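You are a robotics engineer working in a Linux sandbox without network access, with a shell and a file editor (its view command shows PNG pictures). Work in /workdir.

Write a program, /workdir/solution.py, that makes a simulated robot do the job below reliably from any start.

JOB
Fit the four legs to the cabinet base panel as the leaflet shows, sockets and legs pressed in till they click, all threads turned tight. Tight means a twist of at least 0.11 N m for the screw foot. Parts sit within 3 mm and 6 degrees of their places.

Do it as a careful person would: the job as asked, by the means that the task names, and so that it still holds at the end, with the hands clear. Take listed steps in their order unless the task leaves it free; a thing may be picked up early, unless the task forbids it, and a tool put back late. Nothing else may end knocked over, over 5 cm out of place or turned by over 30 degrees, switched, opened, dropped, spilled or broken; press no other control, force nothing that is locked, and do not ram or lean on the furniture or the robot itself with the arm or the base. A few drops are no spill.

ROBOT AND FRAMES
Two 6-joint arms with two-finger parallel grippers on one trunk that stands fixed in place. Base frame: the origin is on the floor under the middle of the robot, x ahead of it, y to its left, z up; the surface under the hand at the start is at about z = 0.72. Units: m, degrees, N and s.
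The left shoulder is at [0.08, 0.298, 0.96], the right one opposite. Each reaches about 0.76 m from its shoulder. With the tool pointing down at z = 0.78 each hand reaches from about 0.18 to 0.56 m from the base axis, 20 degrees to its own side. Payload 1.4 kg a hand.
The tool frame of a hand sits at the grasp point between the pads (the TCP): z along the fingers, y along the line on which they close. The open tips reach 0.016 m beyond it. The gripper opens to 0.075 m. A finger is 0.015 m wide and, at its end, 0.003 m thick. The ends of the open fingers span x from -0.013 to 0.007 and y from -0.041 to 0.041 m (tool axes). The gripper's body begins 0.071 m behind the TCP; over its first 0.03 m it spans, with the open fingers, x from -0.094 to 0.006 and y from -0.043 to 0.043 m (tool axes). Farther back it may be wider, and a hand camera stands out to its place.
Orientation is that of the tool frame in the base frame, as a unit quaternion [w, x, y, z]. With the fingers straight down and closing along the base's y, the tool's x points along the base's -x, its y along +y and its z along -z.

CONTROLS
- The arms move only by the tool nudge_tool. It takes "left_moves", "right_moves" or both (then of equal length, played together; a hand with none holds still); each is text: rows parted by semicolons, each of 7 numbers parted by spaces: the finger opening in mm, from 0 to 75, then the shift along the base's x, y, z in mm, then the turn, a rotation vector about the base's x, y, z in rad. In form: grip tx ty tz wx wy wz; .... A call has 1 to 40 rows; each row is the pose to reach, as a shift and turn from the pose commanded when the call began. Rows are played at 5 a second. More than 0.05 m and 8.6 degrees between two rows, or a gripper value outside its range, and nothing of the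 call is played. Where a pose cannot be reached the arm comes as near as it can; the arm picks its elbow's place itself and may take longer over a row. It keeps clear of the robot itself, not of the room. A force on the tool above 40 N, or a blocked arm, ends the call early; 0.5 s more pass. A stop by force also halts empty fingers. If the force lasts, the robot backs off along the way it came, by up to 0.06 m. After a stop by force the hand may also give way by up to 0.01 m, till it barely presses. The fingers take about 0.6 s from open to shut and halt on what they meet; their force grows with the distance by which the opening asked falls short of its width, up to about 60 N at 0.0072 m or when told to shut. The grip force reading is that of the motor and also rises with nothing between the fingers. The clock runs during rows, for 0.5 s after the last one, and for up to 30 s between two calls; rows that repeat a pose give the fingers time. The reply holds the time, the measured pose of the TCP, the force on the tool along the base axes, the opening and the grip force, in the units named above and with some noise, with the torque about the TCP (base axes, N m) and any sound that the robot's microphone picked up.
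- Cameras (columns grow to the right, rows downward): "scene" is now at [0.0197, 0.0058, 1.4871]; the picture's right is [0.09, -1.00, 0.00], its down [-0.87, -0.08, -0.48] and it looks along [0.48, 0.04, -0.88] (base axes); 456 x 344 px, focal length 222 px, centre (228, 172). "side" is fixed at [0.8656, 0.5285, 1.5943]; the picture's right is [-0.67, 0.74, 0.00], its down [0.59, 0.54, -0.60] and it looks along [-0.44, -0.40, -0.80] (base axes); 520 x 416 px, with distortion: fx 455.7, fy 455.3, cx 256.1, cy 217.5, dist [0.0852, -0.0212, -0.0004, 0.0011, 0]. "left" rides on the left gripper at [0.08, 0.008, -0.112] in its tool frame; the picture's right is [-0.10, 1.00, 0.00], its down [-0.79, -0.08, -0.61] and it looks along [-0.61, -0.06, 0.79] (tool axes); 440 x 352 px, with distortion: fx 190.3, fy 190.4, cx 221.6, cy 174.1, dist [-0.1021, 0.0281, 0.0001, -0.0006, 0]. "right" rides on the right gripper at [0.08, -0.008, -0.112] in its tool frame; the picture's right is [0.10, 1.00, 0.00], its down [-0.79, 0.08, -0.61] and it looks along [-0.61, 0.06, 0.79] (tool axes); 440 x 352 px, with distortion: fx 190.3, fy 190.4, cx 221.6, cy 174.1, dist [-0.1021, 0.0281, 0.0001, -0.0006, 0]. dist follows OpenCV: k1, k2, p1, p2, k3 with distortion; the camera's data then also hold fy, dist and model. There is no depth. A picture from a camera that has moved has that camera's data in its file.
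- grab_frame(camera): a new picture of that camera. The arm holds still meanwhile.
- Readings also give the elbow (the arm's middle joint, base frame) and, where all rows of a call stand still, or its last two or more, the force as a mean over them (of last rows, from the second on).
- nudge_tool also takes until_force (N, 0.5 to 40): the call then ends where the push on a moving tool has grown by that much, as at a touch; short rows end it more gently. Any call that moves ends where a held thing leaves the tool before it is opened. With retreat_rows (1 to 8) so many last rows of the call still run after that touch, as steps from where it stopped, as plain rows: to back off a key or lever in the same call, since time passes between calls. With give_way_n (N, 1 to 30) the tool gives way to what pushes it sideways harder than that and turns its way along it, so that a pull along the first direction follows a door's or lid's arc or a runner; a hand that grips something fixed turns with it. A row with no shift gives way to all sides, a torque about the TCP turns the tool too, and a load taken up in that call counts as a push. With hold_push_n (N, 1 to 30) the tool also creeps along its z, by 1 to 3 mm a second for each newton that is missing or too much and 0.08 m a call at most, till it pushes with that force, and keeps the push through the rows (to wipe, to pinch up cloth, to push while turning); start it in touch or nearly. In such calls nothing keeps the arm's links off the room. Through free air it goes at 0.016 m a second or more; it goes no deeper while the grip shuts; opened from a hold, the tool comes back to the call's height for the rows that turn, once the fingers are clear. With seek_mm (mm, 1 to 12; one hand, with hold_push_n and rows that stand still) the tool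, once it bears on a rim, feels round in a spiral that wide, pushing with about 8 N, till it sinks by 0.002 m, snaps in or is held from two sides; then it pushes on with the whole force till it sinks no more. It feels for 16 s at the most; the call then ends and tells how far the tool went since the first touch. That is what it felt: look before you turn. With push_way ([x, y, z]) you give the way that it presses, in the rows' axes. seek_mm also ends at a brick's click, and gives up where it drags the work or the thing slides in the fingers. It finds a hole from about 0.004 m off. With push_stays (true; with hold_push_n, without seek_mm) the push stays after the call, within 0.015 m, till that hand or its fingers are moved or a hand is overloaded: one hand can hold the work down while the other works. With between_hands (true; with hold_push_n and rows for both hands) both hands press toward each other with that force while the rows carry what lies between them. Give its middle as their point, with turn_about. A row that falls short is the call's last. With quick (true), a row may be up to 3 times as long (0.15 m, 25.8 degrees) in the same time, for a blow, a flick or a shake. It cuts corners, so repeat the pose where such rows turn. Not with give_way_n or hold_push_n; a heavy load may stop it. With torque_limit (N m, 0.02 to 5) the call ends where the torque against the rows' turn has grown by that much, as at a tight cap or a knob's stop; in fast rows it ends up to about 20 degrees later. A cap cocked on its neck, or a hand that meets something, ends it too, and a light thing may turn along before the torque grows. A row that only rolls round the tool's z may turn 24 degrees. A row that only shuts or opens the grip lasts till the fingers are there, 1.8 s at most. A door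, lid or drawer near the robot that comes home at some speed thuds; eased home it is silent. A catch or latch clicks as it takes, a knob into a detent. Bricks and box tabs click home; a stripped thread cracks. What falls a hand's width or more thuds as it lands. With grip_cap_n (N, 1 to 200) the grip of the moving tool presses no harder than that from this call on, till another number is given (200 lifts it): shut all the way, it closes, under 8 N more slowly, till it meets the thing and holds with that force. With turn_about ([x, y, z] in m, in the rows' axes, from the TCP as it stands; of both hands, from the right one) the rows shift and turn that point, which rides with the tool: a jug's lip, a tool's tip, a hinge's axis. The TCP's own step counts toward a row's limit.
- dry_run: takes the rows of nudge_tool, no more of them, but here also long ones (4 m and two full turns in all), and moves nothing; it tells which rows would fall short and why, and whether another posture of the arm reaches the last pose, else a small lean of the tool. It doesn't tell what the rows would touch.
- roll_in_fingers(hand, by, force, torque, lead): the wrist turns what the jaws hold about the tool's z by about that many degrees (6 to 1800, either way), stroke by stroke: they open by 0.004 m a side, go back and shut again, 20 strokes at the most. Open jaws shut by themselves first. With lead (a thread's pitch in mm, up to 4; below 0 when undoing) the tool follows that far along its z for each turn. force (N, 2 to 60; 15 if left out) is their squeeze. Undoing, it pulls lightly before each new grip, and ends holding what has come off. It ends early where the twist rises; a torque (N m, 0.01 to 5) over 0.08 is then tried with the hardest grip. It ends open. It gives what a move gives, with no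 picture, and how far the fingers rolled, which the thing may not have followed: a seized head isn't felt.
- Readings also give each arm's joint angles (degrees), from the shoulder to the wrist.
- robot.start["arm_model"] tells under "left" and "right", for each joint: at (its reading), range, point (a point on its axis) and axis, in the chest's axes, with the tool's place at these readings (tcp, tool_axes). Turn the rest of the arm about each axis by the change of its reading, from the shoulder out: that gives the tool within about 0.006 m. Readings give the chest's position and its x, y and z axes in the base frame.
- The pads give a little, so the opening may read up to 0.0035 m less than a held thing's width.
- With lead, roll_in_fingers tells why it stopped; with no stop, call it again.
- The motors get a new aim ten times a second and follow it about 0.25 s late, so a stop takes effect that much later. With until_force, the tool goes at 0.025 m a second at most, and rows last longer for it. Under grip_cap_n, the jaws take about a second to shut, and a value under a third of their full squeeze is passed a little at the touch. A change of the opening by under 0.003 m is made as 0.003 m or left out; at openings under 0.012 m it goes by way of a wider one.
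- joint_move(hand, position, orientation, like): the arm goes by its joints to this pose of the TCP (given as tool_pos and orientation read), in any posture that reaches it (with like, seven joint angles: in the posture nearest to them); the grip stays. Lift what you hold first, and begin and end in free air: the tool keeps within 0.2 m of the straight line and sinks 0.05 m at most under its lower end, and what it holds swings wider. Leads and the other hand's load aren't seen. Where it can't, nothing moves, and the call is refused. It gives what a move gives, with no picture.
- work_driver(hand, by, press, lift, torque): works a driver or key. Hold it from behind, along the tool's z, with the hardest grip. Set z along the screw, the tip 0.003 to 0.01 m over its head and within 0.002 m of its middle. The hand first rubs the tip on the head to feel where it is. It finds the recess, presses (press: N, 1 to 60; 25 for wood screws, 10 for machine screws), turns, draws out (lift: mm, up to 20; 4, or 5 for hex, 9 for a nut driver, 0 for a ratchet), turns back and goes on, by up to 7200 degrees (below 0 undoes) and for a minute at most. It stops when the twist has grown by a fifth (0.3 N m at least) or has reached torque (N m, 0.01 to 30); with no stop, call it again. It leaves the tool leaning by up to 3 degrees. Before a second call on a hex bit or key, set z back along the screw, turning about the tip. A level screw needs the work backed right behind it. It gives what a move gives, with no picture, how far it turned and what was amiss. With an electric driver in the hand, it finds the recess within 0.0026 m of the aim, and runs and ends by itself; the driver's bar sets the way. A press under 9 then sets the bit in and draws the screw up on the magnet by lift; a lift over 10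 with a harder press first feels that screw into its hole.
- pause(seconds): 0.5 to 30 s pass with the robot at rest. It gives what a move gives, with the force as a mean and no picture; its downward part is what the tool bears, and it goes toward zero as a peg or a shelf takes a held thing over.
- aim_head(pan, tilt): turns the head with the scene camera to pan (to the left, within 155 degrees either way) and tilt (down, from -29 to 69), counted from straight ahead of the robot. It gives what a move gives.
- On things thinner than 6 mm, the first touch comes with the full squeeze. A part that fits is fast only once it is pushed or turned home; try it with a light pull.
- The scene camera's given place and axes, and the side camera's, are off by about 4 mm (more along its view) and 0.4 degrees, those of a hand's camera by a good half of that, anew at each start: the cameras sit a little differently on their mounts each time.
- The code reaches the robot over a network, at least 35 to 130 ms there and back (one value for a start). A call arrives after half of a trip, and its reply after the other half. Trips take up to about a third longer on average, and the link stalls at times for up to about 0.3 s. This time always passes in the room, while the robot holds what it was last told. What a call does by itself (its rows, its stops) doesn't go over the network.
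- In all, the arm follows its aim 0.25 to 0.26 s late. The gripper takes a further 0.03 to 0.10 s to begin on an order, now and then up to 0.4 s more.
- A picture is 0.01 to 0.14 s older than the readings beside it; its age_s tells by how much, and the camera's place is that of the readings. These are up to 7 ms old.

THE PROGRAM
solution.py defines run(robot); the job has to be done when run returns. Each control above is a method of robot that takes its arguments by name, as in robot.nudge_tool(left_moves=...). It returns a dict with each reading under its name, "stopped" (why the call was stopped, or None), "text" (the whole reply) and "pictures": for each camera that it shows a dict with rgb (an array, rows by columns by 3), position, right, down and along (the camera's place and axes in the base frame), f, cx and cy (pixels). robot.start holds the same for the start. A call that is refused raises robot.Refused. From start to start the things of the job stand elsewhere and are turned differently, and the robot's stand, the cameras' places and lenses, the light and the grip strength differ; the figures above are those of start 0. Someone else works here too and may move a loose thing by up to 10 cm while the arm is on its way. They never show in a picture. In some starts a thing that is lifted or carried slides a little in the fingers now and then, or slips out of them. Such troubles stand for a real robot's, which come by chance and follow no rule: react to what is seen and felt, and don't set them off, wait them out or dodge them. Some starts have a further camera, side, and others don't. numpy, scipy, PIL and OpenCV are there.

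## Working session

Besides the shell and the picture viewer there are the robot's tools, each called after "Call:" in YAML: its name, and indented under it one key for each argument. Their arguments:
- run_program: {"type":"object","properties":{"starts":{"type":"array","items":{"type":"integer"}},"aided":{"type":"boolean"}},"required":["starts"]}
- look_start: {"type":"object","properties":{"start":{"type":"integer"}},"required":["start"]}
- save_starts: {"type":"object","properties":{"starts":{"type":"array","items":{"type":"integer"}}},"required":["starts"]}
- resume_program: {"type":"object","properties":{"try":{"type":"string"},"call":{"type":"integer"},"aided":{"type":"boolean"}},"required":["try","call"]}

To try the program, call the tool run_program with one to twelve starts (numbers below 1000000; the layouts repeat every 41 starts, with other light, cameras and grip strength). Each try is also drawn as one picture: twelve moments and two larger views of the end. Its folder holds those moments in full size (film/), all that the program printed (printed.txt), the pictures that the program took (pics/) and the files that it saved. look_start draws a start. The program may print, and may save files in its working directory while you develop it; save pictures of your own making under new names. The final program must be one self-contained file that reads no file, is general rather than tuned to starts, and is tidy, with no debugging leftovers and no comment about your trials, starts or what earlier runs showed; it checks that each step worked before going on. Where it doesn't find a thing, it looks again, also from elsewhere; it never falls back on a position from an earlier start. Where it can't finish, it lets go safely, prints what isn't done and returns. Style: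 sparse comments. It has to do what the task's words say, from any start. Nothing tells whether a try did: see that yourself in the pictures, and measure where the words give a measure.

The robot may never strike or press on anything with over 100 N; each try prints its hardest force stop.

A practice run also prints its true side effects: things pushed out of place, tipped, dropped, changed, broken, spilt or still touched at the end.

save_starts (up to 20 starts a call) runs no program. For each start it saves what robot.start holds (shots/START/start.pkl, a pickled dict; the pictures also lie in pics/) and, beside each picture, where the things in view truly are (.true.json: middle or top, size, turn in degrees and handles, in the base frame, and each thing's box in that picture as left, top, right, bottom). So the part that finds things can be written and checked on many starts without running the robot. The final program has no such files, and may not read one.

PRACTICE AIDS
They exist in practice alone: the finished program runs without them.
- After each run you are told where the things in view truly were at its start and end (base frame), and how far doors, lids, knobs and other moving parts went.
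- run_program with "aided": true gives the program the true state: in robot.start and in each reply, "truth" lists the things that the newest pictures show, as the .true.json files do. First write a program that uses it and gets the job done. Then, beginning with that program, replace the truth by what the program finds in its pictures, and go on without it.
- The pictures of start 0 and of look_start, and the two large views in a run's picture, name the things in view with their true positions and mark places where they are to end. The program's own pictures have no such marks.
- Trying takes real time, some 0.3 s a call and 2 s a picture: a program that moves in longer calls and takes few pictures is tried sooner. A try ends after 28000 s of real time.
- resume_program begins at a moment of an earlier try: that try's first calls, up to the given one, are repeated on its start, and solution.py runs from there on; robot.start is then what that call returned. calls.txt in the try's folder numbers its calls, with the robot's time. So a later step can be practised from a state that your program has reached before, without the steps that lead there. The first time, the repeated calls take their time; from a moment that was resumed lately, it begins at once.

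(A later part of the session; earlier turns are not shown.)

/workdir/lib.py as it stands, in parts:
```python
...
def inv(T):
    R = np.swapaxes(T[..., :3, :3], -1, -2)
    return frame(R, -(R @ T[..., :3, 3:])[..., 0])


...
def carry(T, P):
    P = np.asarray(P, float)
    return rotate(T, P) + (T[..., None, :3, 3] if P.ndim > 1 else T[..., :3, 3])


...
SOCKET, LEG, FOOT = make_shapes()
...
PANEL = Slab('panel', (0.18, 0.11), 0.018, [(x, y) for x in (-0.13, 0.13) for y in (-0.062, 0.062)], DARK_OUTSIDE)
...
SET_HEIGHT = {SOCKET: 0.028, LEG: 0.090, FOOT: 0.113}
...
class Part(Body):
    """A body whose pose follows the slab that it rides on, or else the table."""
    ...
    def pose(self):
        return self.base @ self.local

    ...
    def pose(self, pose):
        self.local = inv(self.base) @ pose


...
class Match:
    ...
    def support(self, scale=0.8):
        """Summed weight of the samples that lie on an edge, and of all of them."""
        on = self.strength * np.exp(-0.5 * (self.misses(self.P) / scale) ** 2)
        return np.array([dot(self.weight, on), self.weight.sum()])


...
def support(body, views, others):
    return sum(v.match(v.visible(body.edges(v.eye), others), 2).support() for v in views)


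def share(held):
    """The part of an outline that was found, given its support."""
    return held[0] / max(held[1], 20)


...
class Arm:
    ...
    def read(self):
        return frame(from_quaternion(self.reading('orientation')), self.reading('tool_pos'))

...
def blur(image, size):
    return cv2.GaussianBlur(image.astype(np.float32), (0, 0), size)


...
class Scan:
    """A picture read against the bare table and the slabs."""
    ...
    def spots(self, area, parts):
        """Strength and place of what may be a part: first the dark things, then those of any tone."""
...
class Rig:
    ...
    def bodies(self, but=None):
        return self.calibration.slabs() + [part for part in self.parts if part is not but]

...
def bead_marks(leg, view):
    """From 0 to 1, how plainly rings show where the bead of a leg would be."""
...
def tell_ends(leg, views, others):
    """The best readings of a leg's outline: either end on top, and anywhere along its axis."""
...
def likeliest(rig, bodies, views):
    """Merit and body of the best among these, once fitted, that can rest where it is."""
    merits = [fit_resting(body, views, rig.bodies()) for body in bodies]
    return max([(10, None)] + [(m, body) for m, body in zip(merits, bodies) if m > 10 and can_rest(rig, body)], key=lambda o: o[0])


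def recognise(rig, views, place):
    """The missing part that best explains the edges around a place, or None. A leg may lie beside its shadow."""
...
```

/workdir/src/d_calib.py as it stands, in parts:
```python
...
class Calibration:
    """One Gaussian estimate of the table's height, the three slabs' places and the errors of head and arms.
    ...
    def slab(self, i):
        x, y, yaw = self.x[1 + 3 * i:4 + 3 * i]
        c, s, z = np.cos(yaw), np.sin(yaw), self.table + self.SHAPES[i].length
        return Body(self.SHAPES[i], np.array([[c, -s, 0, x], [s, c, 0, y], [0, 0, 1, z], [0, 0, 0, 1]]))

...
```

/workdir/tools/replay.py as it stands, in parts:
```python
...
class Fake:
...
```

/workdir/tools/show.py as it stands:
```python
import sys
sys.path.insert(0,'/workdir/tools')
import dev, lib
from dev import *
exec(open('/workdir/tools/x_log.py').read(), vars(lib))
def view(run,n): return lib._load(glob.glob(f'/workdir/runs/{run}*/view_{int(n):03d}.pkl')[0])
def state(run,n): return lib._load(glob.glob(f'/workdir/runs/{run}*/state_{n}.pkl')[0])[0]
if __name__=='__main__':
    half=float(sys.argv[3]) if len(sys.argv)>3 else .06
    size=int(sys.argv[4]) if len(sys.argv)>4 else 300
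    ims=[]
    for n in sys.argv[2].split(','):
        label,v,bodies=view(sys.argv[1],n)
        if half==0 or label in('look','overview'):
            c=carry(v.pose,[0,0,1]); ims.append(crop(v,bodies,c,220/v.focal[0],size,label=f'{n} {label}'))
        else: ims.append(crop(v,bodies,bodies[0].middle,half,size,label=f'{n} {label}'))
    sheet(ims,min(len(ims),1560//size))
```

View /workdir/v/a.png

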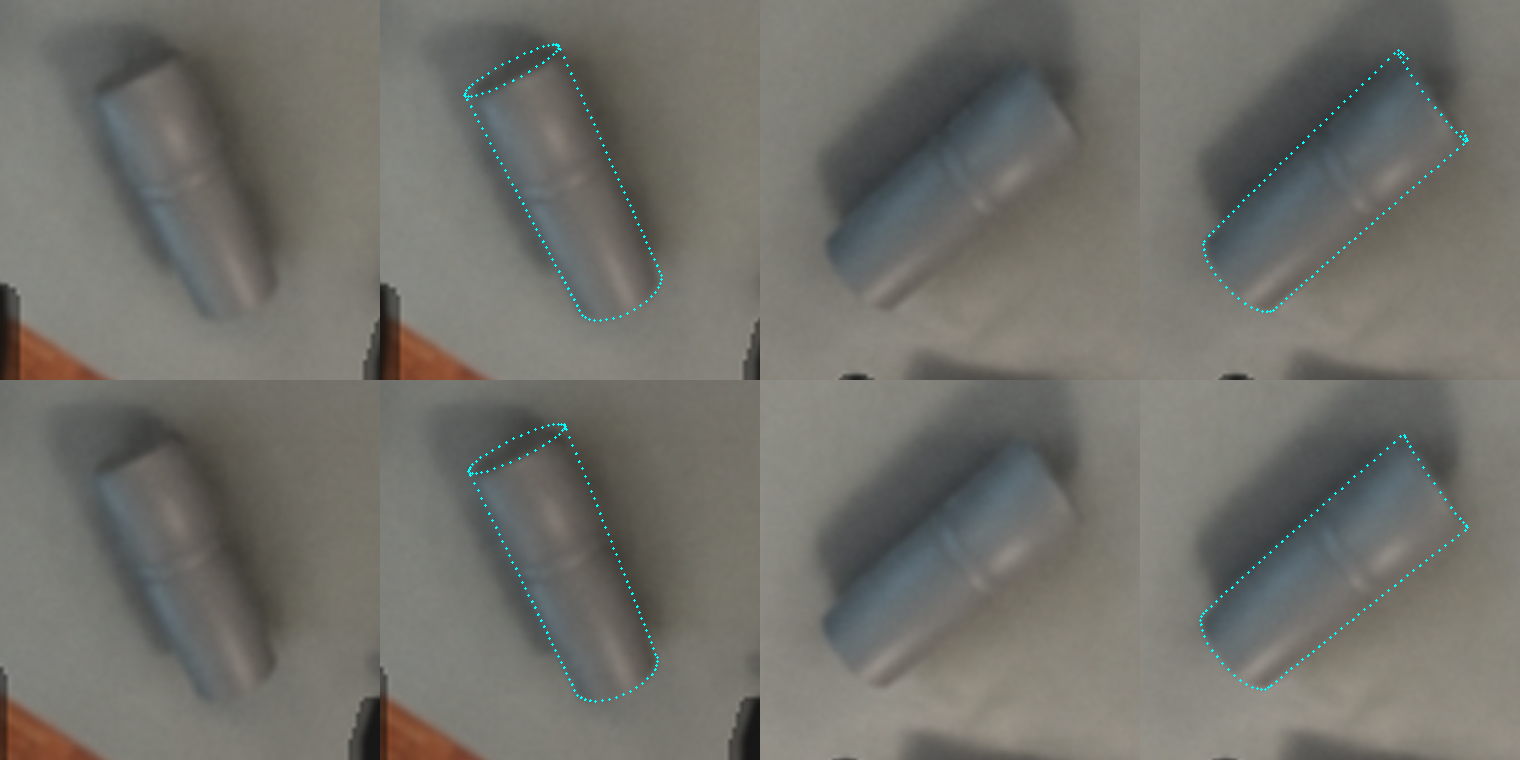

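```bash
cd /workdir/tools; cat > cases.py <<'E'
from replay import *
import re,copy
def cases(run):
    log=Fake(run).log; rig0=state(run,0); out=[]
    lines=open(f'/workdir/runs/{run}/dev.txt').read().split('\n'); prev=0; area=None
    states=sorted(int(re.findall(r'state_(\d+)',f)[0]) for f in glob.glob(f'/workdir/runs/{run}/state_*.pkl'))
    area=state(run,states[1]).area if len(states)>1 else None
    for l in lines:
        w=l.split()
        if len(w)<3 or w[2] in('look','!'): continue
        n=int(w[0])
        if w[2]=='inspect':
            calls=[i for i in range(prev+1,n+1) if log[i][0]=='grab_frame' and log[i][1]['camera']!='scene'][-3:]
            place=np.array(eval(re.findall(r'\[.*?\]',l)[0]))
            out.append((run,calls,place,area))
        prev=n
    return out
_r={}
def setup(case):
    run,calls,place,area=case
    if run not in _r: _r[run]=(state(run,0),Fake(run).log)
    rig,log=_r[run]; V=[view(run,n) for n in calls]; bodies=V[0][2]; cal=rig.calibration=Calibration(.72); rig.area=area
    cal.x[0]=bodies[0].pose[2,3]-PANEL.length
    for i in range(3): T=bodies[i].pose; cal.x[1+3*i:4+3*i]=[T[0,3],T[1,3],np.arctan2(T[1,0],T[0,0])]; cal.known[i]=True
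    rig.parts=[Part(b.shape,b.pose,cal) for b in bodies[3:]]
    for p in rig.parts:
        L=carry(inv(cal.slab(0).pose),p.pose[:3,3]); d=np.linalg.norm((PANEL.seats-L)[:,:2],axis=1)
        if d.min()<.003 and abs(L[2]-SET_HEIGHT[p.shape])<.012: p.seat=int(d.argmin())
    T={}
    for i in calls:
        for t in log[i][2].get('truth',[]): T[t['name'],tuple(t['centre'])]=t
    panel=[t for o in log[calls[-1]::-1] if isinstance(o[2],dict) for t in o[2].get('truth',[]) if 'panel' in t['name']][0]
    off=cal.slab(0).middle-panel['centre']
    true=[(KIND[t['name']],np.array(t['centre'])+off,t) for t in T.values() if t['name'] in KIND]
    true=[x for x in true if np.linalg.norm(x[1]-place)<.075 and all(np.linalg.norm(p.middle-x[1])>.012 for p in rig.parts)]
    return rig,[v[1] for v in V],place,true
def evaluate(case):
    rig,views,place,true=setup(case); others=rig.bodies()
    dark,odd=Scan(views[0],rig.calibration).spots(rig.area,rig.parts)
    place=next((spot for _,spot in dark+odd if np.linalg.norm(spot-place)<0.04),place)
    t0=time.process_time(); body=recognise(rig,views[:2],place); first=body
    if body and len(views)>2: body=likeliest(rig,tell_ends(body,views,others) if body.shape is LEG else [body],views)[1]
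    txt=f"{case[0][-7:]} {case[1]} true {[x[0].name for x in true]} "
    if body:
        d=[(body.middle-x[1])*1000 for x in true if x[0] is body.shape]; d=min(d,key=np.linalg.norm) if d else None
        ok=d is not None and np.linalg.norm(d)<8
        txt+=f"{'ok' if ok else 'WRONG'} {body.shape.name} {d.round(1) if d is not None else body.middle} ax {body.axis} sh {[round(share(support(body,[v],others)),2) .item() for v in views]}"+(f" bead {[round(float(bead_marks(body,v)),1) for v in views]}" if body.shape is LEG else '')
    else: txt+=('MISSED' if true else 'none')+(' (first only)' if first else '')
    return txt+f' {time.process_time()-t0:.0f}s'
if __name__=='__main__':
    from multiprocessing import Pool
    C=[c for run in sys.argv[1].split(',') for c in cases(run)]
    keep=[]; seen={}
    for c in C:
        k=(c[0],*np.round(c[2][:2]/.03)); seen[k]=seen.get(k,0)+1
        if seen[k]<=int(sys.argv[2]) and len(c[1])>1: keep.append(c)
    R=Pool(2).map(evaluate,keep)
    print(len(R),'cases;',sum(' none' in r for r in R),'none;',sum(' ok ' in r for r in R),'ok')
    for r in R:
        if ' none' not in r and (len(sys.argv)<4 or ' ok socket' not in r and ' ok foot' not in r): print(r)
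E
python3 - <<'E'
from replay import *
for run in ('018_start55','018_start75','018_start70','018_start76','018_start65','018_start77','016_start23','016_start33','015_start0'):
    out=[]
    for n in (6,11):
        try: v=view(run,n)[1]
        except: continue
        ch=[v.grey,v.tones[...,1],v.rgb[...,1]-(v.rgb[...,0]+v.rgb[...,2])/2]
        s=[]
        for c in ch:
            c=cv2.blur(c,(1,3)); d=(c[:,2:]-c[:,:-2]); d=d-cv2.blur(d,(7,7)); m=(v.free[:,1:-1]>0)&(v.grey[:,1:-1]>70)&(v.grey[:,1:-1]<235)
            s.append(round(float(np.median(np.abs(d[m]))*1.48),2))
        out.append((s,int(np.median(v.grey[v.free>0]))))
    print(run,out)
E
export OMP_NUM_THREADS=1; time python3 cases.py 018_start55,018_start75,018_start76,018_start77,016_start23,016_start33 2 x
```

```text
018_start55 [([1.33, 0.71, 0.51], 151), ([1.34, 0.86, 0.6], 119)]
018_start75 [([3.03, 1.75, 1.38], 119), ([3.11, 1.78, 1.26], 136)]
018_start70 [([2.46, 1.35, 1.02], 146), ([2.37, 1.33, 1.0], 185)]
018_start76 [([2.54, 1.38, 1.03], 141), ([1.09, 0.69, 0.51], 126)]
018_start65 [([3.05, 1.71, 1.35], 131), ([3.42, 2.06, 1.55], 127)]
018_start77 [([2.0, 1.09, 0.85], 137), ([1.74, 1.01, 0.73], 119)]
016_start23 [([1.6, 0.84, 0.62], 144), ([1.5, 0.82, 0.56], 144)]
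016_start33 [([1.44, 0.84, 0.58], 163), ([2.05, 1.13, 0.82], 162)]
015_start0 [([1.36, 0.79, 0.57], 137)]
97 cases; 42 none; 34 ok
start55 [25, 27] true ['leg'] MISSED 4s
start55 [36, 38] true ['leg'] MISSED 4s
start55 [113, 115, 117] true [] WRONG leg [0.71 0.13 0.74] ax [-0.03 -1.    0.  ] sh [0.51, 0.6, 0.53] bead [0.4, 0.3, 0.0] 6s
start55 [363, 365] true [] WRONG leg [0.33 0.58 0.74] ax [ 1.  0. -0.] sh [0.44, 0.51] bead [1.0, 0.4] 4s
start55 [425, 427] true ['leg'] MISSED 4s
start55 [465, 467, 469] true ['leg'] ok leg [-3.8  3.6  2. ] ax [ 0.85 -0.52 -0.  ] sh [0.61, 0.42, 0.55] bead [0.9, 1.0, 0.5] 5s
start55 [485, 487] true ['leg'] MISSED 4s
start55 [491, 493] true ['leg'] MISSED 4s
start55 [504, 506] true ['leg'] MISSED 4s
start55 [739, 741, 743] true ['leg'] MISSED 5s
start55 [745, 747] true ['leg'] MISSED 5s
start55 [751, 753, 755] true ['leg'] MISSED (first only) 6s
start55 [757, 759, 761] true ['leg'] ok leg [-3.3  3.5  0.3] ax [-0.5  -0.87  0.  ] sh [0.68, 0.53, 0.57] bead [0.9, 0.2, 1.0] 6s
start75 [245, 247, 249] true ['leg'] ok leg [-1.2  0.3  0.1] ax [ 0.94  0.33 -0.  ] sh [0.69, 0.79, 0.79] bead [1.0, 1.0, 1.0] 5s
start75 [257, 259, 261] true ['leg'] ok leg [-1.3  0.3 -0.1] ax [0.94 0.33 0.  ] sh [0.67, 0.79, 0.75] bead [1.0, 1.0, 1.0] 6s
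start75 [309, 311, 313] true ['leg'] ok leg [-1.4  0.3  0. ] ax [0.94 0.33 0.  ] sh [0.7, 0.78, 0.76] bead [1.0, 1.0, 1.0] 5s
start76 [24, 26, 28] true ['leg'] ok leg [ 1.1 -1.7 -0.5] ax [ 0.99 -0.16  0.  ] sh [0.81, 0.65, 0.69] bead [1.0, 1.0, 1.0] 5s
start76 [166, 168] true ['leg'] MISSED 4s
start76 [172, 174] true ['leg'] MISSED 4s
start76 [178, 180] true ['leg'] MISSED 4s
start76 [189, 191] true [] WRONG leg [0.35 0.65 0.77] ax [ 0.24  0.37 -0.9 ] sh [0.67, 0.43] bead [0.0, 1.0] 4s
start76 [230, 232, 234] true [] WRONG leg [0.27 0.63 0.74] ax [ 1.   -0.01  0.  ] sh [0.55, 0.39, 0.49] bead [1.0, 1.0, 1.0] 5s
start77 [25, 27, 29] true ['leg'] ok leg [-0.2 -0.1 -0.3] ax [-0.56  0.83  0.  ] sh [0.82, 0.44, 0.69] bead [1.0, 1.0, 1.0] 5s
start23 [35, 37] true ['leg'] MISSED 4s
start23 [71, 73, 76] true ['leg'] ok leg [ 2.2  1.2 -0.4] ax [0.99 0.1  0.  ] sh [0.79, 0.8, 0.74] bead [1.0, 1.0, 1.0] 5s
start23 [296, 298, 300] true ['leg'] MISSED 4s
start23 [333, 335] true ['leg'] MISSED 4s
start23 [362, 364] true [] WRONG leg [ 0.56 -0.44  0.76] ax [ 0.06 -0.66  0.75] sh [0.0, 0.51] bead [0.0, 1.0] 4s
start23 [479, 481] true [] WRONG leg [0.24 0.59 0.74] ax [1. 0. 0.] sh [0.51, 0.43] bead [0.6, 1.0] 4s
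start33 [28, 30, 32] true ['leg'] ok leg [6.3 3.2 1.1] ax [-0.43  0.9  -0.  ] sh [0.67, 0.74, 0.81] bead [0.6, 1.0, 0.7] 5s
real	4m48.150s
user	8m51.145s
sys	0m14.802s
```

```bash
cd /workdir; ls; ls src tools; wc -l src/*.py
```

```text
__pycache__
bak
kin.py
lib.py
pics
runs
shots
solution.py
src
start0
tools
v
src:
a_geom.py
b_shapes.py
c_view.py
d_calib.py
e_arm.py
f_scan.py
g_rig.py
h_survey.py
i_plan.py
j_hands.py
k_job.py

tools:
brief.sh
build.py
cases.py
crops.py
dev.py
dev_build.sh
err1.py
fing.py
fitdims.py
geo1.py
grid.py
lay.py
legs.py
mont.py
pnp1.py
replay.py
show.py
t1.py
t10.py
t11.py
t12.py
t13.py
t14.py
t15.py
t16.py
t17.py
t2.py
t20.py
t21.py
t22.py
t23.py
t24.py
t25.py
t26.py
t27.py
t3.py
t4.py
t5.py
t6.py
t7.py
t8.py
t9.py
up.py
x_data.py
x_dev.py
x_exp.py
x_help.py
x_log.py
  221 src/a_geom.py
  216 src/b_shapes.py
  242 src/c_view.py
  185 src/d_calib.py
  209 src/e_arm.py
   87 src/f_scan.py
   87 src/g_rig.py
  146 src/h_survey.py
  145 src/i_plan.py
  256 src/j_hands.py
   71 src/k_job.py
 1865 total
```

```bash
cd /workdir; cat src/a_geom.py src/b_shapes.py
```

```text
"""Fit four sockets, four legs and four screw feet to the cabinet base panel."""
from itertools import permutations

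import cv2
import numpy as np

RAD = np.pi / 180
UP = np.array([0.0, 0.0, 1.0])


# ---------------------------------------------------------------- geometry

def unit(v):
    return v / np.maximum(np.linalg.norm(v, axis=-1, keepdims=True), 1e-12)


def dot(a, b):
    return (a * b).sum(-1)


def turn(w):
    """Rotation matrices of rotation vectors."""
    w = np.asarray(w, float)
    angle = np.linalg.norm(w, axis=-1)[..., None, None]
    k = np.cross(np.eye(3), unit(w)[..., None, :])
    return np.eye(3) + np.sin(angle) * k + (1 - np.cos(angle)) * (k @ k)


def rotvec(R):
    return cv2.Rodrigues(np.ascontiguousarray(R[:3, :3]))[0].ravel()


def frame(R=np.eye(3), p=(0.0, 0.0, 0.0)):
    R, p = np.asarray(R, float), np.asarray(p, float)
    T = np.zeros(np.broadcast_shapes(R.shape[:-2], p.shape[:-1]) + (4, 4))
    T[..., :3, :3], T[..., :3, 3], T[..., 3, 3] = R, p, 1
    return T


def shift(x=0.0, y=0.0, z=0.0):
    return frame(p=np.stack(np.broadcast_arrays(x, y, z), -1))


def spin(angle, axis=2):
    return frame(turn(np.multiply.outer(angle, np.eye(3)[axis])))


def swing(w, point):
    """Turn by the rotation vector w about a point."""
    R = turn(w)
    return frame(R, point - (R @ np.asarray(point)[..., None])[..., 0])


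def inv(T):
    R = np.swapaxes(T[..., :3, :3], -1, -2)
    return frame(R, -(R @ T[..., :3, 3:])[..., 0])


def rotate(T, P):
    return np.asarray(P, float) @ np.swapaxes(T[..., :3, :3], -1, -2)


def carry(T, P):
    P = np.asarray(P, float)
    return rotate(T, P) + (T[..., None, :3, 3] if P.ndim > 1 else T[..., :3, 3])


def nudged(T, x):
    """T shifted by x[:3] and turned in place by x[3:], both in the outer axes."""
    return frame(turn(x[..., 3:]) @ T[..., :3, :3], T[..., :3, 3] + x[..., :3])


def gap(A, B):
    """The six numbers that nudge A onto B."""
    return np.r_[B[:3, 3] - A[:3, 3], rotvec(B[:3, :3] @ A[:3, :3].T)]


def angle_between(a, b):
    return np.arccos(np.clip(dot(unit(a), unit(b)), -1, 1))


def leaning(axis):
    """The least rotation that takes z onto the axis."""
    side = np.cross(UP, axis) + [1e-9, 0, 0]
    return turn(unit(side) * angle_between(UP, axis)[..., None])


def from_quaternion(q):
    q = unit(np.asarray(q, float))
    return turn(unit(q[1:]) * 2 * np.arctan2(np.linalg.norm(q[1:]), q[0]))


def ring(n):
    a = np.arange(n) * 2 * np.pi / n
    return np.stack([np.cos(a), np.sin(a), 0 * a], 1)


def ball_of_axes(step, most):
    """Directions about step apart, up to the angle most from upright."""
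    out = [UP[None]]
    for lean in np.arange(step, most + 1e-6, step):
        around = ring(max(1, round(2 * np.pi * np.sin(lean) / step)))
        out.append(np.sin(lean) * around + np.cos(lean) * UP)
    return np.vstack(out)


class Solid:
    """A cylinder (half has one number) or box (two) between two heights of its own frame."""

    def __init__(self, half, low, high, at=(0.0, 0.0), flare=0.0):
        self.round, self.flare = np.isscalar(half), flare
        self.half = np.array([half, half] if self.round else half, float)
        self.middle = np.array([*at, (low + high) / 2])
        self.size = np.r_[self.half, (high - low) / 2]

    def distance(self, P):
        d = np.abs(P - self.middle)
        if self.round:
            d = np.stack([np.hypot(d[..., 0], d[..., 1]), d[..., 2]], -1) - self.size[1:]
        else:
            d = d - self.size
        return np.linalg.norm(np.maximum(d, 0), axis=-1) + np.minimum(d.max(-1), 0)

    def hides(self, P, eye, slack=0.0):
        """Whether the solid, shrunk by slack, lies between the points and the eye."""
        o, d, size = P - self.middle, eye - P + 1e-12, self.size - slack
        a, b = (-size - o) / d, (size - o) / d
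        near = np.maximum(np.minimum(a, b).max(-1), 0)
        far = np.minimum(np.maximum(a, b).min(-1), 1)
        if self.round:
            o, d = o[..., :2], d[..., :2]
            dd = dot(d, d)
            mid = -dot(o, d) / dd
            reach = mid ** 2 - (dot(o, o) - size[0] ** 2) / dd
            root = np.sqrt(np.maximum(reach, 0))
            near, far = np.maximum(near, mid - root), np.minimum(far, mid + root)
        return near < far

    def corners(self):
        around = ring(16) if self.round else np.array([[1, 1, 0], [1, -1, 0], [-1, -1, 0], [-1, 1, 0]])
        return np.vstack([(around + s * UP) * self.size for s in (-1, 1)]) + self.middle


# ---------------------------------------------------------------- arm model

class Chain:
    """Closed-form kinematics. Joints: heading, shoulder, elbow, pitch, side bend, roll."""

    LIMITS = np.array([[-140, -80, 39, -84, -80, -114], [140, 110, 170, 84, 80, 114]]) * RAD
    SOFTNESS = np.array([0.24, 0.24, 0.25, 1.9, 2.0, 1.9]) * RAD

    def __init__(self, model, chest):
        point, axis = np.array(model['point']), unit(np.array(model['axis']) + 1e-12)
        at, tcp, axes = np.array(model['at']) * RAD, np.array(model['tcp']), np.array(model['tool_axes'])
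        self.base = np.array([point[0, 0], point[0, 1], point[1, 2]]) + chest
        self.offset = np.linalg.norm((point[1] - point[0])[:2])
        upper, fore = point[3] - point[1], point[4] - point[3]
        self.upper, self.fore = np.linalg.norm(upper), np.linalg.norm(fore)
        self.crook = at[3] - angle_between(upper, fore)
        wrist = point[5] + axis[5] * dot(point[6] - point[5], axis[5])
        self.neck = np.linalg.norm(wrist - point[4])
        self.reach = axes @ (tcp - wrist) * [1, 0, 1]

    def forward(self, q):
        """Tool pose, and a point and the axis of each joint."""
        head, shoulder, elbow, pitch, bend, roll = np.moveaxis(q, -1, 0)[..., None]
        out = np.concatenate([np.cos(head), np.sin(head), 0 * head], -1)
        side = np.cross(UP, out)

        def way(a):
            return np.sin(a) * out + np.cos(a) * UP

        s = self.base + self.offset * out
        e = s + self.upper * way(shoulder)
        f = e + self.fore * way(shoulder + elbow - self.crook)
        d = way(shoulder + elbow + pitch)
        w = f + self.neck * d
        z = np.cos(bend) * d + np.sin(bend) * side
        x0 = np.cross(side, d)
        x = np.cos(roll) * x0 + np.sin(roll) * np.cross(z, x0)
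        R = np.stack([x, np.cross(z, x), z], -1)
        points = np.stack([self.base + 0 * s, s, e, f, w, w], -2)
        axes = np.stack([UP + 0 * s, side, side, side, -x0, z], -2)
        return frame(R, w + R @ self.reach), points, axes

    def inverse(self, T):
        R = T[..., :3, :3]
        x, z = R[..., 0], R[..., 2]
        w = T[..., :3, 3] - R @ self.reach - self.base
        out = unit(w * [1, 1, 0])
        side = np.cross(UP, out)
        slope = np.arctan2(-dot(z, out), -z[..., 2]) + np.pi
        r = dot(w, out) - self.offset - self.neck * np.sin(slope)
        h = w[..., 2] - self.neck * np.cos(slope)
        cos = (r * r + h * h - self.upper ** 2 - self.fore ** 2) / (2 * self.upper * self.fore)
        fold = np.arccos(np.clip(cos, -1, 1))
        shoulder = np.arctan2(r, h) - np.arctan2(self.fore * np.sin(fold), self.upper + self.fore * np.cos(fold))
        elbow = fold + self.crook
        x0 = np.cross(side, np.sin(slope)[..., None] * out + np.cos(slope)[..., None] * UP)
        roll = np.arctan2(dot(x, np.cross(z, x0)), dot(x, x0))
        return np.stack([np.arctan2(w[..., 1], w[..., 0]), shoulder, elbow, slope - shoulder - elbow,
                         np.arcsin(np.clip(dot(z, side), -1, 1)), roll], -1)

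    def slack(self, q):
        """Angle to the nearest joint limit; below zero the pose is out of reach."""
        return np.minimum(q - self.LIMITS[0], self.LIMITS[1] - q).min(-1)

    def give(self, q, point):
        """How far each joint yields for each newton with which the hand presses down at a point."""
        _, points, axes = self.forward(q)
        return dot(np.cross(point - points, -UP), axes) * self.SOFTNESS

    def gravity(self, T, points, axes):
        """Rough weight moment at each joint, N m."""
        centres = [(points[..., 1, :] + points[..., 2, :]) / 2, (points[..., 2, :] + points[..., 3, :]) / 2,
                   points[..., 3, :], points[..., 4, :], carry(T, [-0.03, 0, -0.1])]
        moment = 0
        for k, (weight, centre) in enumerate(zip((13, 10, 5, 4, 8), centres)):
            lever = np.cross(centre[..., None, :] - points, -UP)
            moment = moment + weight * dot(lever, axes) * (np.arange(6) <= k + 1)
        return moment


# ---------------------------------------------------------------- shapes

# How an edge shows: weights of the rise in (grey, red less blue) going outward; zeros for either way.
ANY, DARK_INSIDE, DARK_OUTSIDE, WOOD_INSIDE = (0, 0), (1, 0), (-1, 0), (-0.4, -1)


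def loop(points, z, cap, hole=False):
    """Samples of a closed rim: place, tangent, the normals of its two faces, and whether it rims a hole."""
    P = points + z * UP
    tangent = unit(np.roll(P, -1, 0) - np.roll(P, 1, 0))
    wall = np.cross(tangent, UP) * (-1 if hole else 1)
    return P, tangent, np.tile(cap * UP, (len(P), 1)), wall, np.full(len(P), hole)


def rounded_box(a, b, corner, step):
    fine = ring(720)[:, :2]
    path = np.sign(fine + 1e-9) * [a - corner, b - corner] + corner * fine
    path = np.vstack([path, path[:1]])
    along = np.r_[0, np.cumsum(np.linalg.norm(np.diff(path, axis=0), axis=1))]
    at = np.linspace(0, along[-1], round(along[-1] / step), endpoint=False)
    return np.stack([np.interp(at, along, path[:, 0]), np.interp(at, along, path[:, 1]), 0 * at], 1)


class Shape:
    """A rigid thing with its origin in the middle of its top face and z up."""

    def __init__(self, name, solids, rims, outline):
        self.name, self.solids, self.outline = name, solids, outline
        self.rims = [np.concatenate(column) for column in zip(*rims)]
        self.corners = np.vstack([s.corners() for s in solids])
        self.surface = np.vstack([np.linspace(*np.split(s.corners(), 2), int(s.size[2] / 0.008) + 2).reshape(-1, 3) for s in solids])
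        self.length = -self.corners[:, 2].min()
        self.middle = -self.length / 2 * UP
        self.radius = np.linalg.norm(self.corners - self.middle, axis=1).max()

    def distance(self, P):
        return np.min([s.distance(P) for s in self.solids], 0)

    def hides(self, P, eye, slack=0.0):
        return np.any([s.hides(P, eye, slack) for s in self.solids], 0)

    def edges(self, eye):
        """Edge samples seen from eye (..., 3): place, tangent, outward direction, style and weight."""
        eye = eye[..., None, :]
        P, tangent, cap, wall, hole = (a + np.zeros(eye.shape[:-2] + a.shape) for a in self.rims)
        top = dot(cap, unit(eye - P)) > 0.08
        seen = np.where(hole > 0, top, top | (dot(wall, eye - P) > 0))
        bulge = wall + cap * (1 - hole[..., None])
        for s in (s for s in self.solids if s.round and s.size[2] > 0.004):
            n = max(2, round(2 * s.size[2] / 0.0025))
            heights = s.middle + np.outer((np.arange(n) + 0.5) / n * 2 - 1, UP) * s.size
            toward = (eye - s.middle) * [1, 1, 0]
            cos = np.minimum(s.size[0] / np.linalg.norm(toward + 1e-9, axis=-1, keepdims=True), 1)
            for side in (-1, 1):
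                out = cos * unit(toward) + side * np.sqrt(1 - cos ** 2) * np.cross(UP, unit(toward)) + 0 * heights
                flank = heights + (s.size[0] + s.flare * (s.middle[2] + s.size[2] - heights[:, 2:])) * out
                P, tangent = np.concatenate([P, flank], -2), np.concatenate([tangent, UP - s.flare * out], -2)
                bulge, hole = np.concatenate([bulge, out], -2), np.concatenate([hole, 0 * out[..., 0]], -1)
                seen = np.concatenate([seen, (cos < 1)[..., 0] & np.ones(n, bool)], -1)
        ray = unit(eye - P)
        across = np.cross(tangent, ray)
        outward = unit(across) * np.where(dot(across, bulge) < 0, -1, 1)[..., None]
        seen &= ~self.hides(P + 0.0004 * outward * (1 - hole[..., None]) + 0.001 * ray, eye, 0.0003)
        rim = (hole == 0) & ~self.hides(P + 0.001 * outward - 0.2 * ray, eye)
        style = np.where((hole > 0)[..., None], DARK_OUTSIDE, np.where(rim[..., None], self.outline, ANY))
        weight = seen * np.linalg.norm(across, axis=-1) * np.where(rim | (hole > 0), 1, 0.5)
        return P, tangent, outward, style, weight


CUP, CUP_BORE, CUP_DEPTH, PLATE_UNDER, DOWEL = 0.0203, 0.0174, 0.0236, 0.0276, 0.016
TUBE, TUBE_BORE, LEG_LENGTH, BEAD = 0.016, 0.0125, 0.085, (-0.0565, -0.0445)
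DISC, DISC_THICK, STEM, FOOT_LENGTH = 0.024, 0.012, 0.010, 0.034


def make_shapes():
    plate = rounded_box(0.0278, 0.0228, 0.0082, 0.0025)
    dowels = [(-DOWEL, 0), (DOWEL, 0)]
    socket = Shape(
        'socket',
        [Solid(CUP, -CUP_DEPTH, 0, flare=0.03), Solid((0.028, 0.018), -PLATE_UNDER, -CUP_DEPTH),
         Solid((0.023, 0.023), -PLATE_UNDER, -CUP_DEPTH)] + [Solid(0.004, -0.038, -PLATE_UNDER, at) for at in dowels],
        [loop(CUP * ring(48), 0, 1), loop(CUP_BORE * ring(40), 0, 1, True), loop(plate, -CUP_DEPTH, 1),
         loop(plate, -PLATE_UNDER, -1)] + [loop(0.004 * ring(10) + [*at, 0], -0.038, -1) for at in dowels],
        DARK_INSIDE)
    leg = Shape(
        'leg', [Solid(TUBE, -LEG_LENGTH, 0)],
        [loop(TUBE * ring(38), 0, 1), loop(TUBE_BORE * ring(30), 0, 1, True), loop(TUBE * ring(38), -LEG_LENGTH, -1)],
        ANY)
    lobes = ring(60) * (DISC - 0.0015 * np.abs(np.sin(np.arange(60) * np.pi / 5)))[:, None]
    foot = Shape(
        'foot', [Solid(DISC - 0.001, -DISC_THICK, 0), Solid(STEM, -FOOT_LENGTH, -DISC_THICK)],
        [loop(lobes, 0, 1), loop(lobes, -DISC_THICK, -1), loop(STEM * ring(28), -FOOT_LENGTH, -1)],
        DARK_INSIDE)
    return socket, leg, foot


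SOCKET, LEG, FOOT = make_shapes()


class Slab(Shape):
    """The panel or a parts board, with pairs of dowel holes around the given seats."""

    def __init__(self, name, half, thick, seats, outline):
        self.half, self.seats = np.array(half), np.array([[*s, 0] for s in seats])
        holes = [loop(0.004 * ring(8) + seat + [d, 0, 0], 0, 1, True) for seat in self.seats for d in (-DOWEL, DOWEL)]
        super().__init__(name, [Solid(half, -thick, 0)], [loop(rounded_box(*half, 0.0002, 0.006), 0, 1)] + holes, outline)

    def edges(self, eye):
        P, tangent, _, wall, hole = self.rims
        style = np.where(hole[:, None], DARK_OUTSIDE, self.outline)
        straight = np.abs(tangent).max(1) > 0.999
        return P, tangent, wall, style, (hole | straight) * 1.0


PANEL = Slab('panel', (0.18, 0.11), 0.018, [(x, y) for x in (-0.13, 0.13) for y in (-0.062, 0.062)], DARK_OUTSIDE)
BOARD = Slab('board', (0.08, 0.13), 0.027, [(-0.04, -0.088), (0.04, -0.088)], WOOD_INSIDE)
BOARD_SLOTS = [(shape, shift(x, y, z)) for x in (-0.04, 0.04)
               for shape, y, z in ((SOCKET, -0.088, PLATE_UNDER), (FOOT, 0, 0.014), (LEG, 0.088, 0.063))]
HOLE = {SOCKET: 0.0, LEG: 0.019, FOOT: 0.013}

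# In the leaflet's order: a part's top over the panel once it is set in, and how deep it has gone in by then.
SET_HEIGHT = {SOCKET: 0.028, LEG: 0.090, FOOT: 0.113}
ENTRY = {SOCKET: 0.0104, LEG: 0.023, FOOT: 0.011}
WIDTH = {SOCKET: 2 * CUP, LEG: 2 * TUBE, FOOT: 2 * DISC}
LEAD, THREAD_TURNS = 0.003, 3

# A finger in slices, tool axes: z, x of its near and far edge, thickness.
FINGER = np.array([[0.016, 0.004, -0.008, 0.003], [0.004, 0.004, -0.018, 0.006], [-0.010, 0.004, -0.029, 0.011],
                   [-0.047, 0.004, -0.062, 0.025], [-0.060, 0.004, -0.088, 0.027]])


def finger_edges(opening):
    """The outer and inner outline of both fingers as the hand's camera sees them, in the tool frame."""
    lines = (([5, 4.1, 14], [5, 7.0, -2], 8, 1), ([5, 5.5, -2], [5, 20.9, -40], 16, 1), ([-8, 0.1, 14], [-50, 2.1, -35], 20, -1))
    edges = []
    for side in (-1, 1):
        for first, last, n, outward in lines:
            P = (np.linspace(first, last, n) / 1000 + [0, opening / 2, 0]) * [1, side, 1]
            edges.append((P, unit(np.gradient(P, axis=0)), np.tile([0, outward * side, 0], (n, 1)),
                          np.tile(DARK_INSIDE, (n, 1)), np.ones(n)))
    return [np.concatenate(column) for column in zip(*edges)]


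def finger_slices(opening, side, slices=FINGER):
    return np.array([[[x, side * (opening / 2 + y), z] for x in (near, far) for y in (0, thick)]
                     for z, near, far, thick in slices])


def hand_points(opening):
    """Points that outline the fingers, the hand's body, its camera and the wrist."""
    zs = np.array([0.016, 0.010, 0.004, -0.004, -0.012, -0.022, -0.034, -0.047, -0.060])
    slices = np.stack([np.interp(-zs, -FINGER[:, 0], FINGER[:, k]) for k in range(4)], 1)
    fingers = np.vstack([finger_slices(opening, side, slices) for side in (-1, 1)])
    between = [fingers[:, :2] * f + fingers[:, 2:] * (1 - f) for f in (0.33, 0.67)]
    body = [[x, y, z] for x in (0.006, -0.025, -0.06, -0.094) for y in (-0.05, -0.017, 0.017, 0.05) for z in (-0.06, -0.09)]
    camera = [[x, y, z] for x in (0.066, 0.104) for y in (-0.024, 0, 0.024) for z in (-0.102, -0.14)] + [[0.035, 0, -0.115]]
    wrist = [0.04 * ring(8) + [-0.044, 0, z] for z in (-0.12, -0.16, -0.2)] + [0.045 * ring(6) + [-0.085, 0, -0.14]]
    return np.vstack([a.reshape(-1, 3) for a in (fingers, *between)] + [body, camera] + wrist)


class Body:
    def __init__(self, shape, pose):
        self.shape, self.pose = shape, pose

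    @property
    def middle(self):
        return carry(self.pose, self.shape.middle)

    @property
    def axis(self):
        return self.pose[:3, 2]

    @property
    def plumb(self):
        return abs(self.axis[2]) > np.cos(0.6 * RAD)

    @property
    def surface(self):
        return carry(self.pose, self.shape.surface)

    def distance(self, P):
        T = self.pose
        return self.shape.distance((P - T[:3, 3]) @ T[:3, :3])

    def hides(self, P, eye, slack=0.0):
        T = self.pose
        return self.shape.hides((P - T[:3, 3]) @ T[:3, :3], (eye - T[:3, 3]) @ T[:3, :3], slack)

    def edges(self, eye):
        T = self.pose
        P, tangent, outward, style, weight = self.shape.edges(carry(inv(T), eye))
        seen = weight > 0.1
        return carry(T, P[seen]), rotate(T, tangent[seen]), rotate(T, outward[seen]), style[seen], weight[seen]


class Part(Body):
    """A body whose pose follows the slab that it rides on, or else the table."""

    def __init__(self, shape, pose, calibration, slab=None, seat=None):
        self.calibration, self.slab, self.seat = calibration, slab, seat
        self.turned, self.fast = 0.0, False
        super().__init__(shape, pose)

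    @property
    def base(self):
        return shift(z=self.calibration.table) if self.slab is None else self.calibration.slab(self.slab).pose

    @property
    def pose(self):
        return self.base @ self.local

    @pose.setter
    def pose(self, pose):
        self.local = inv(self.base) @ pose
```

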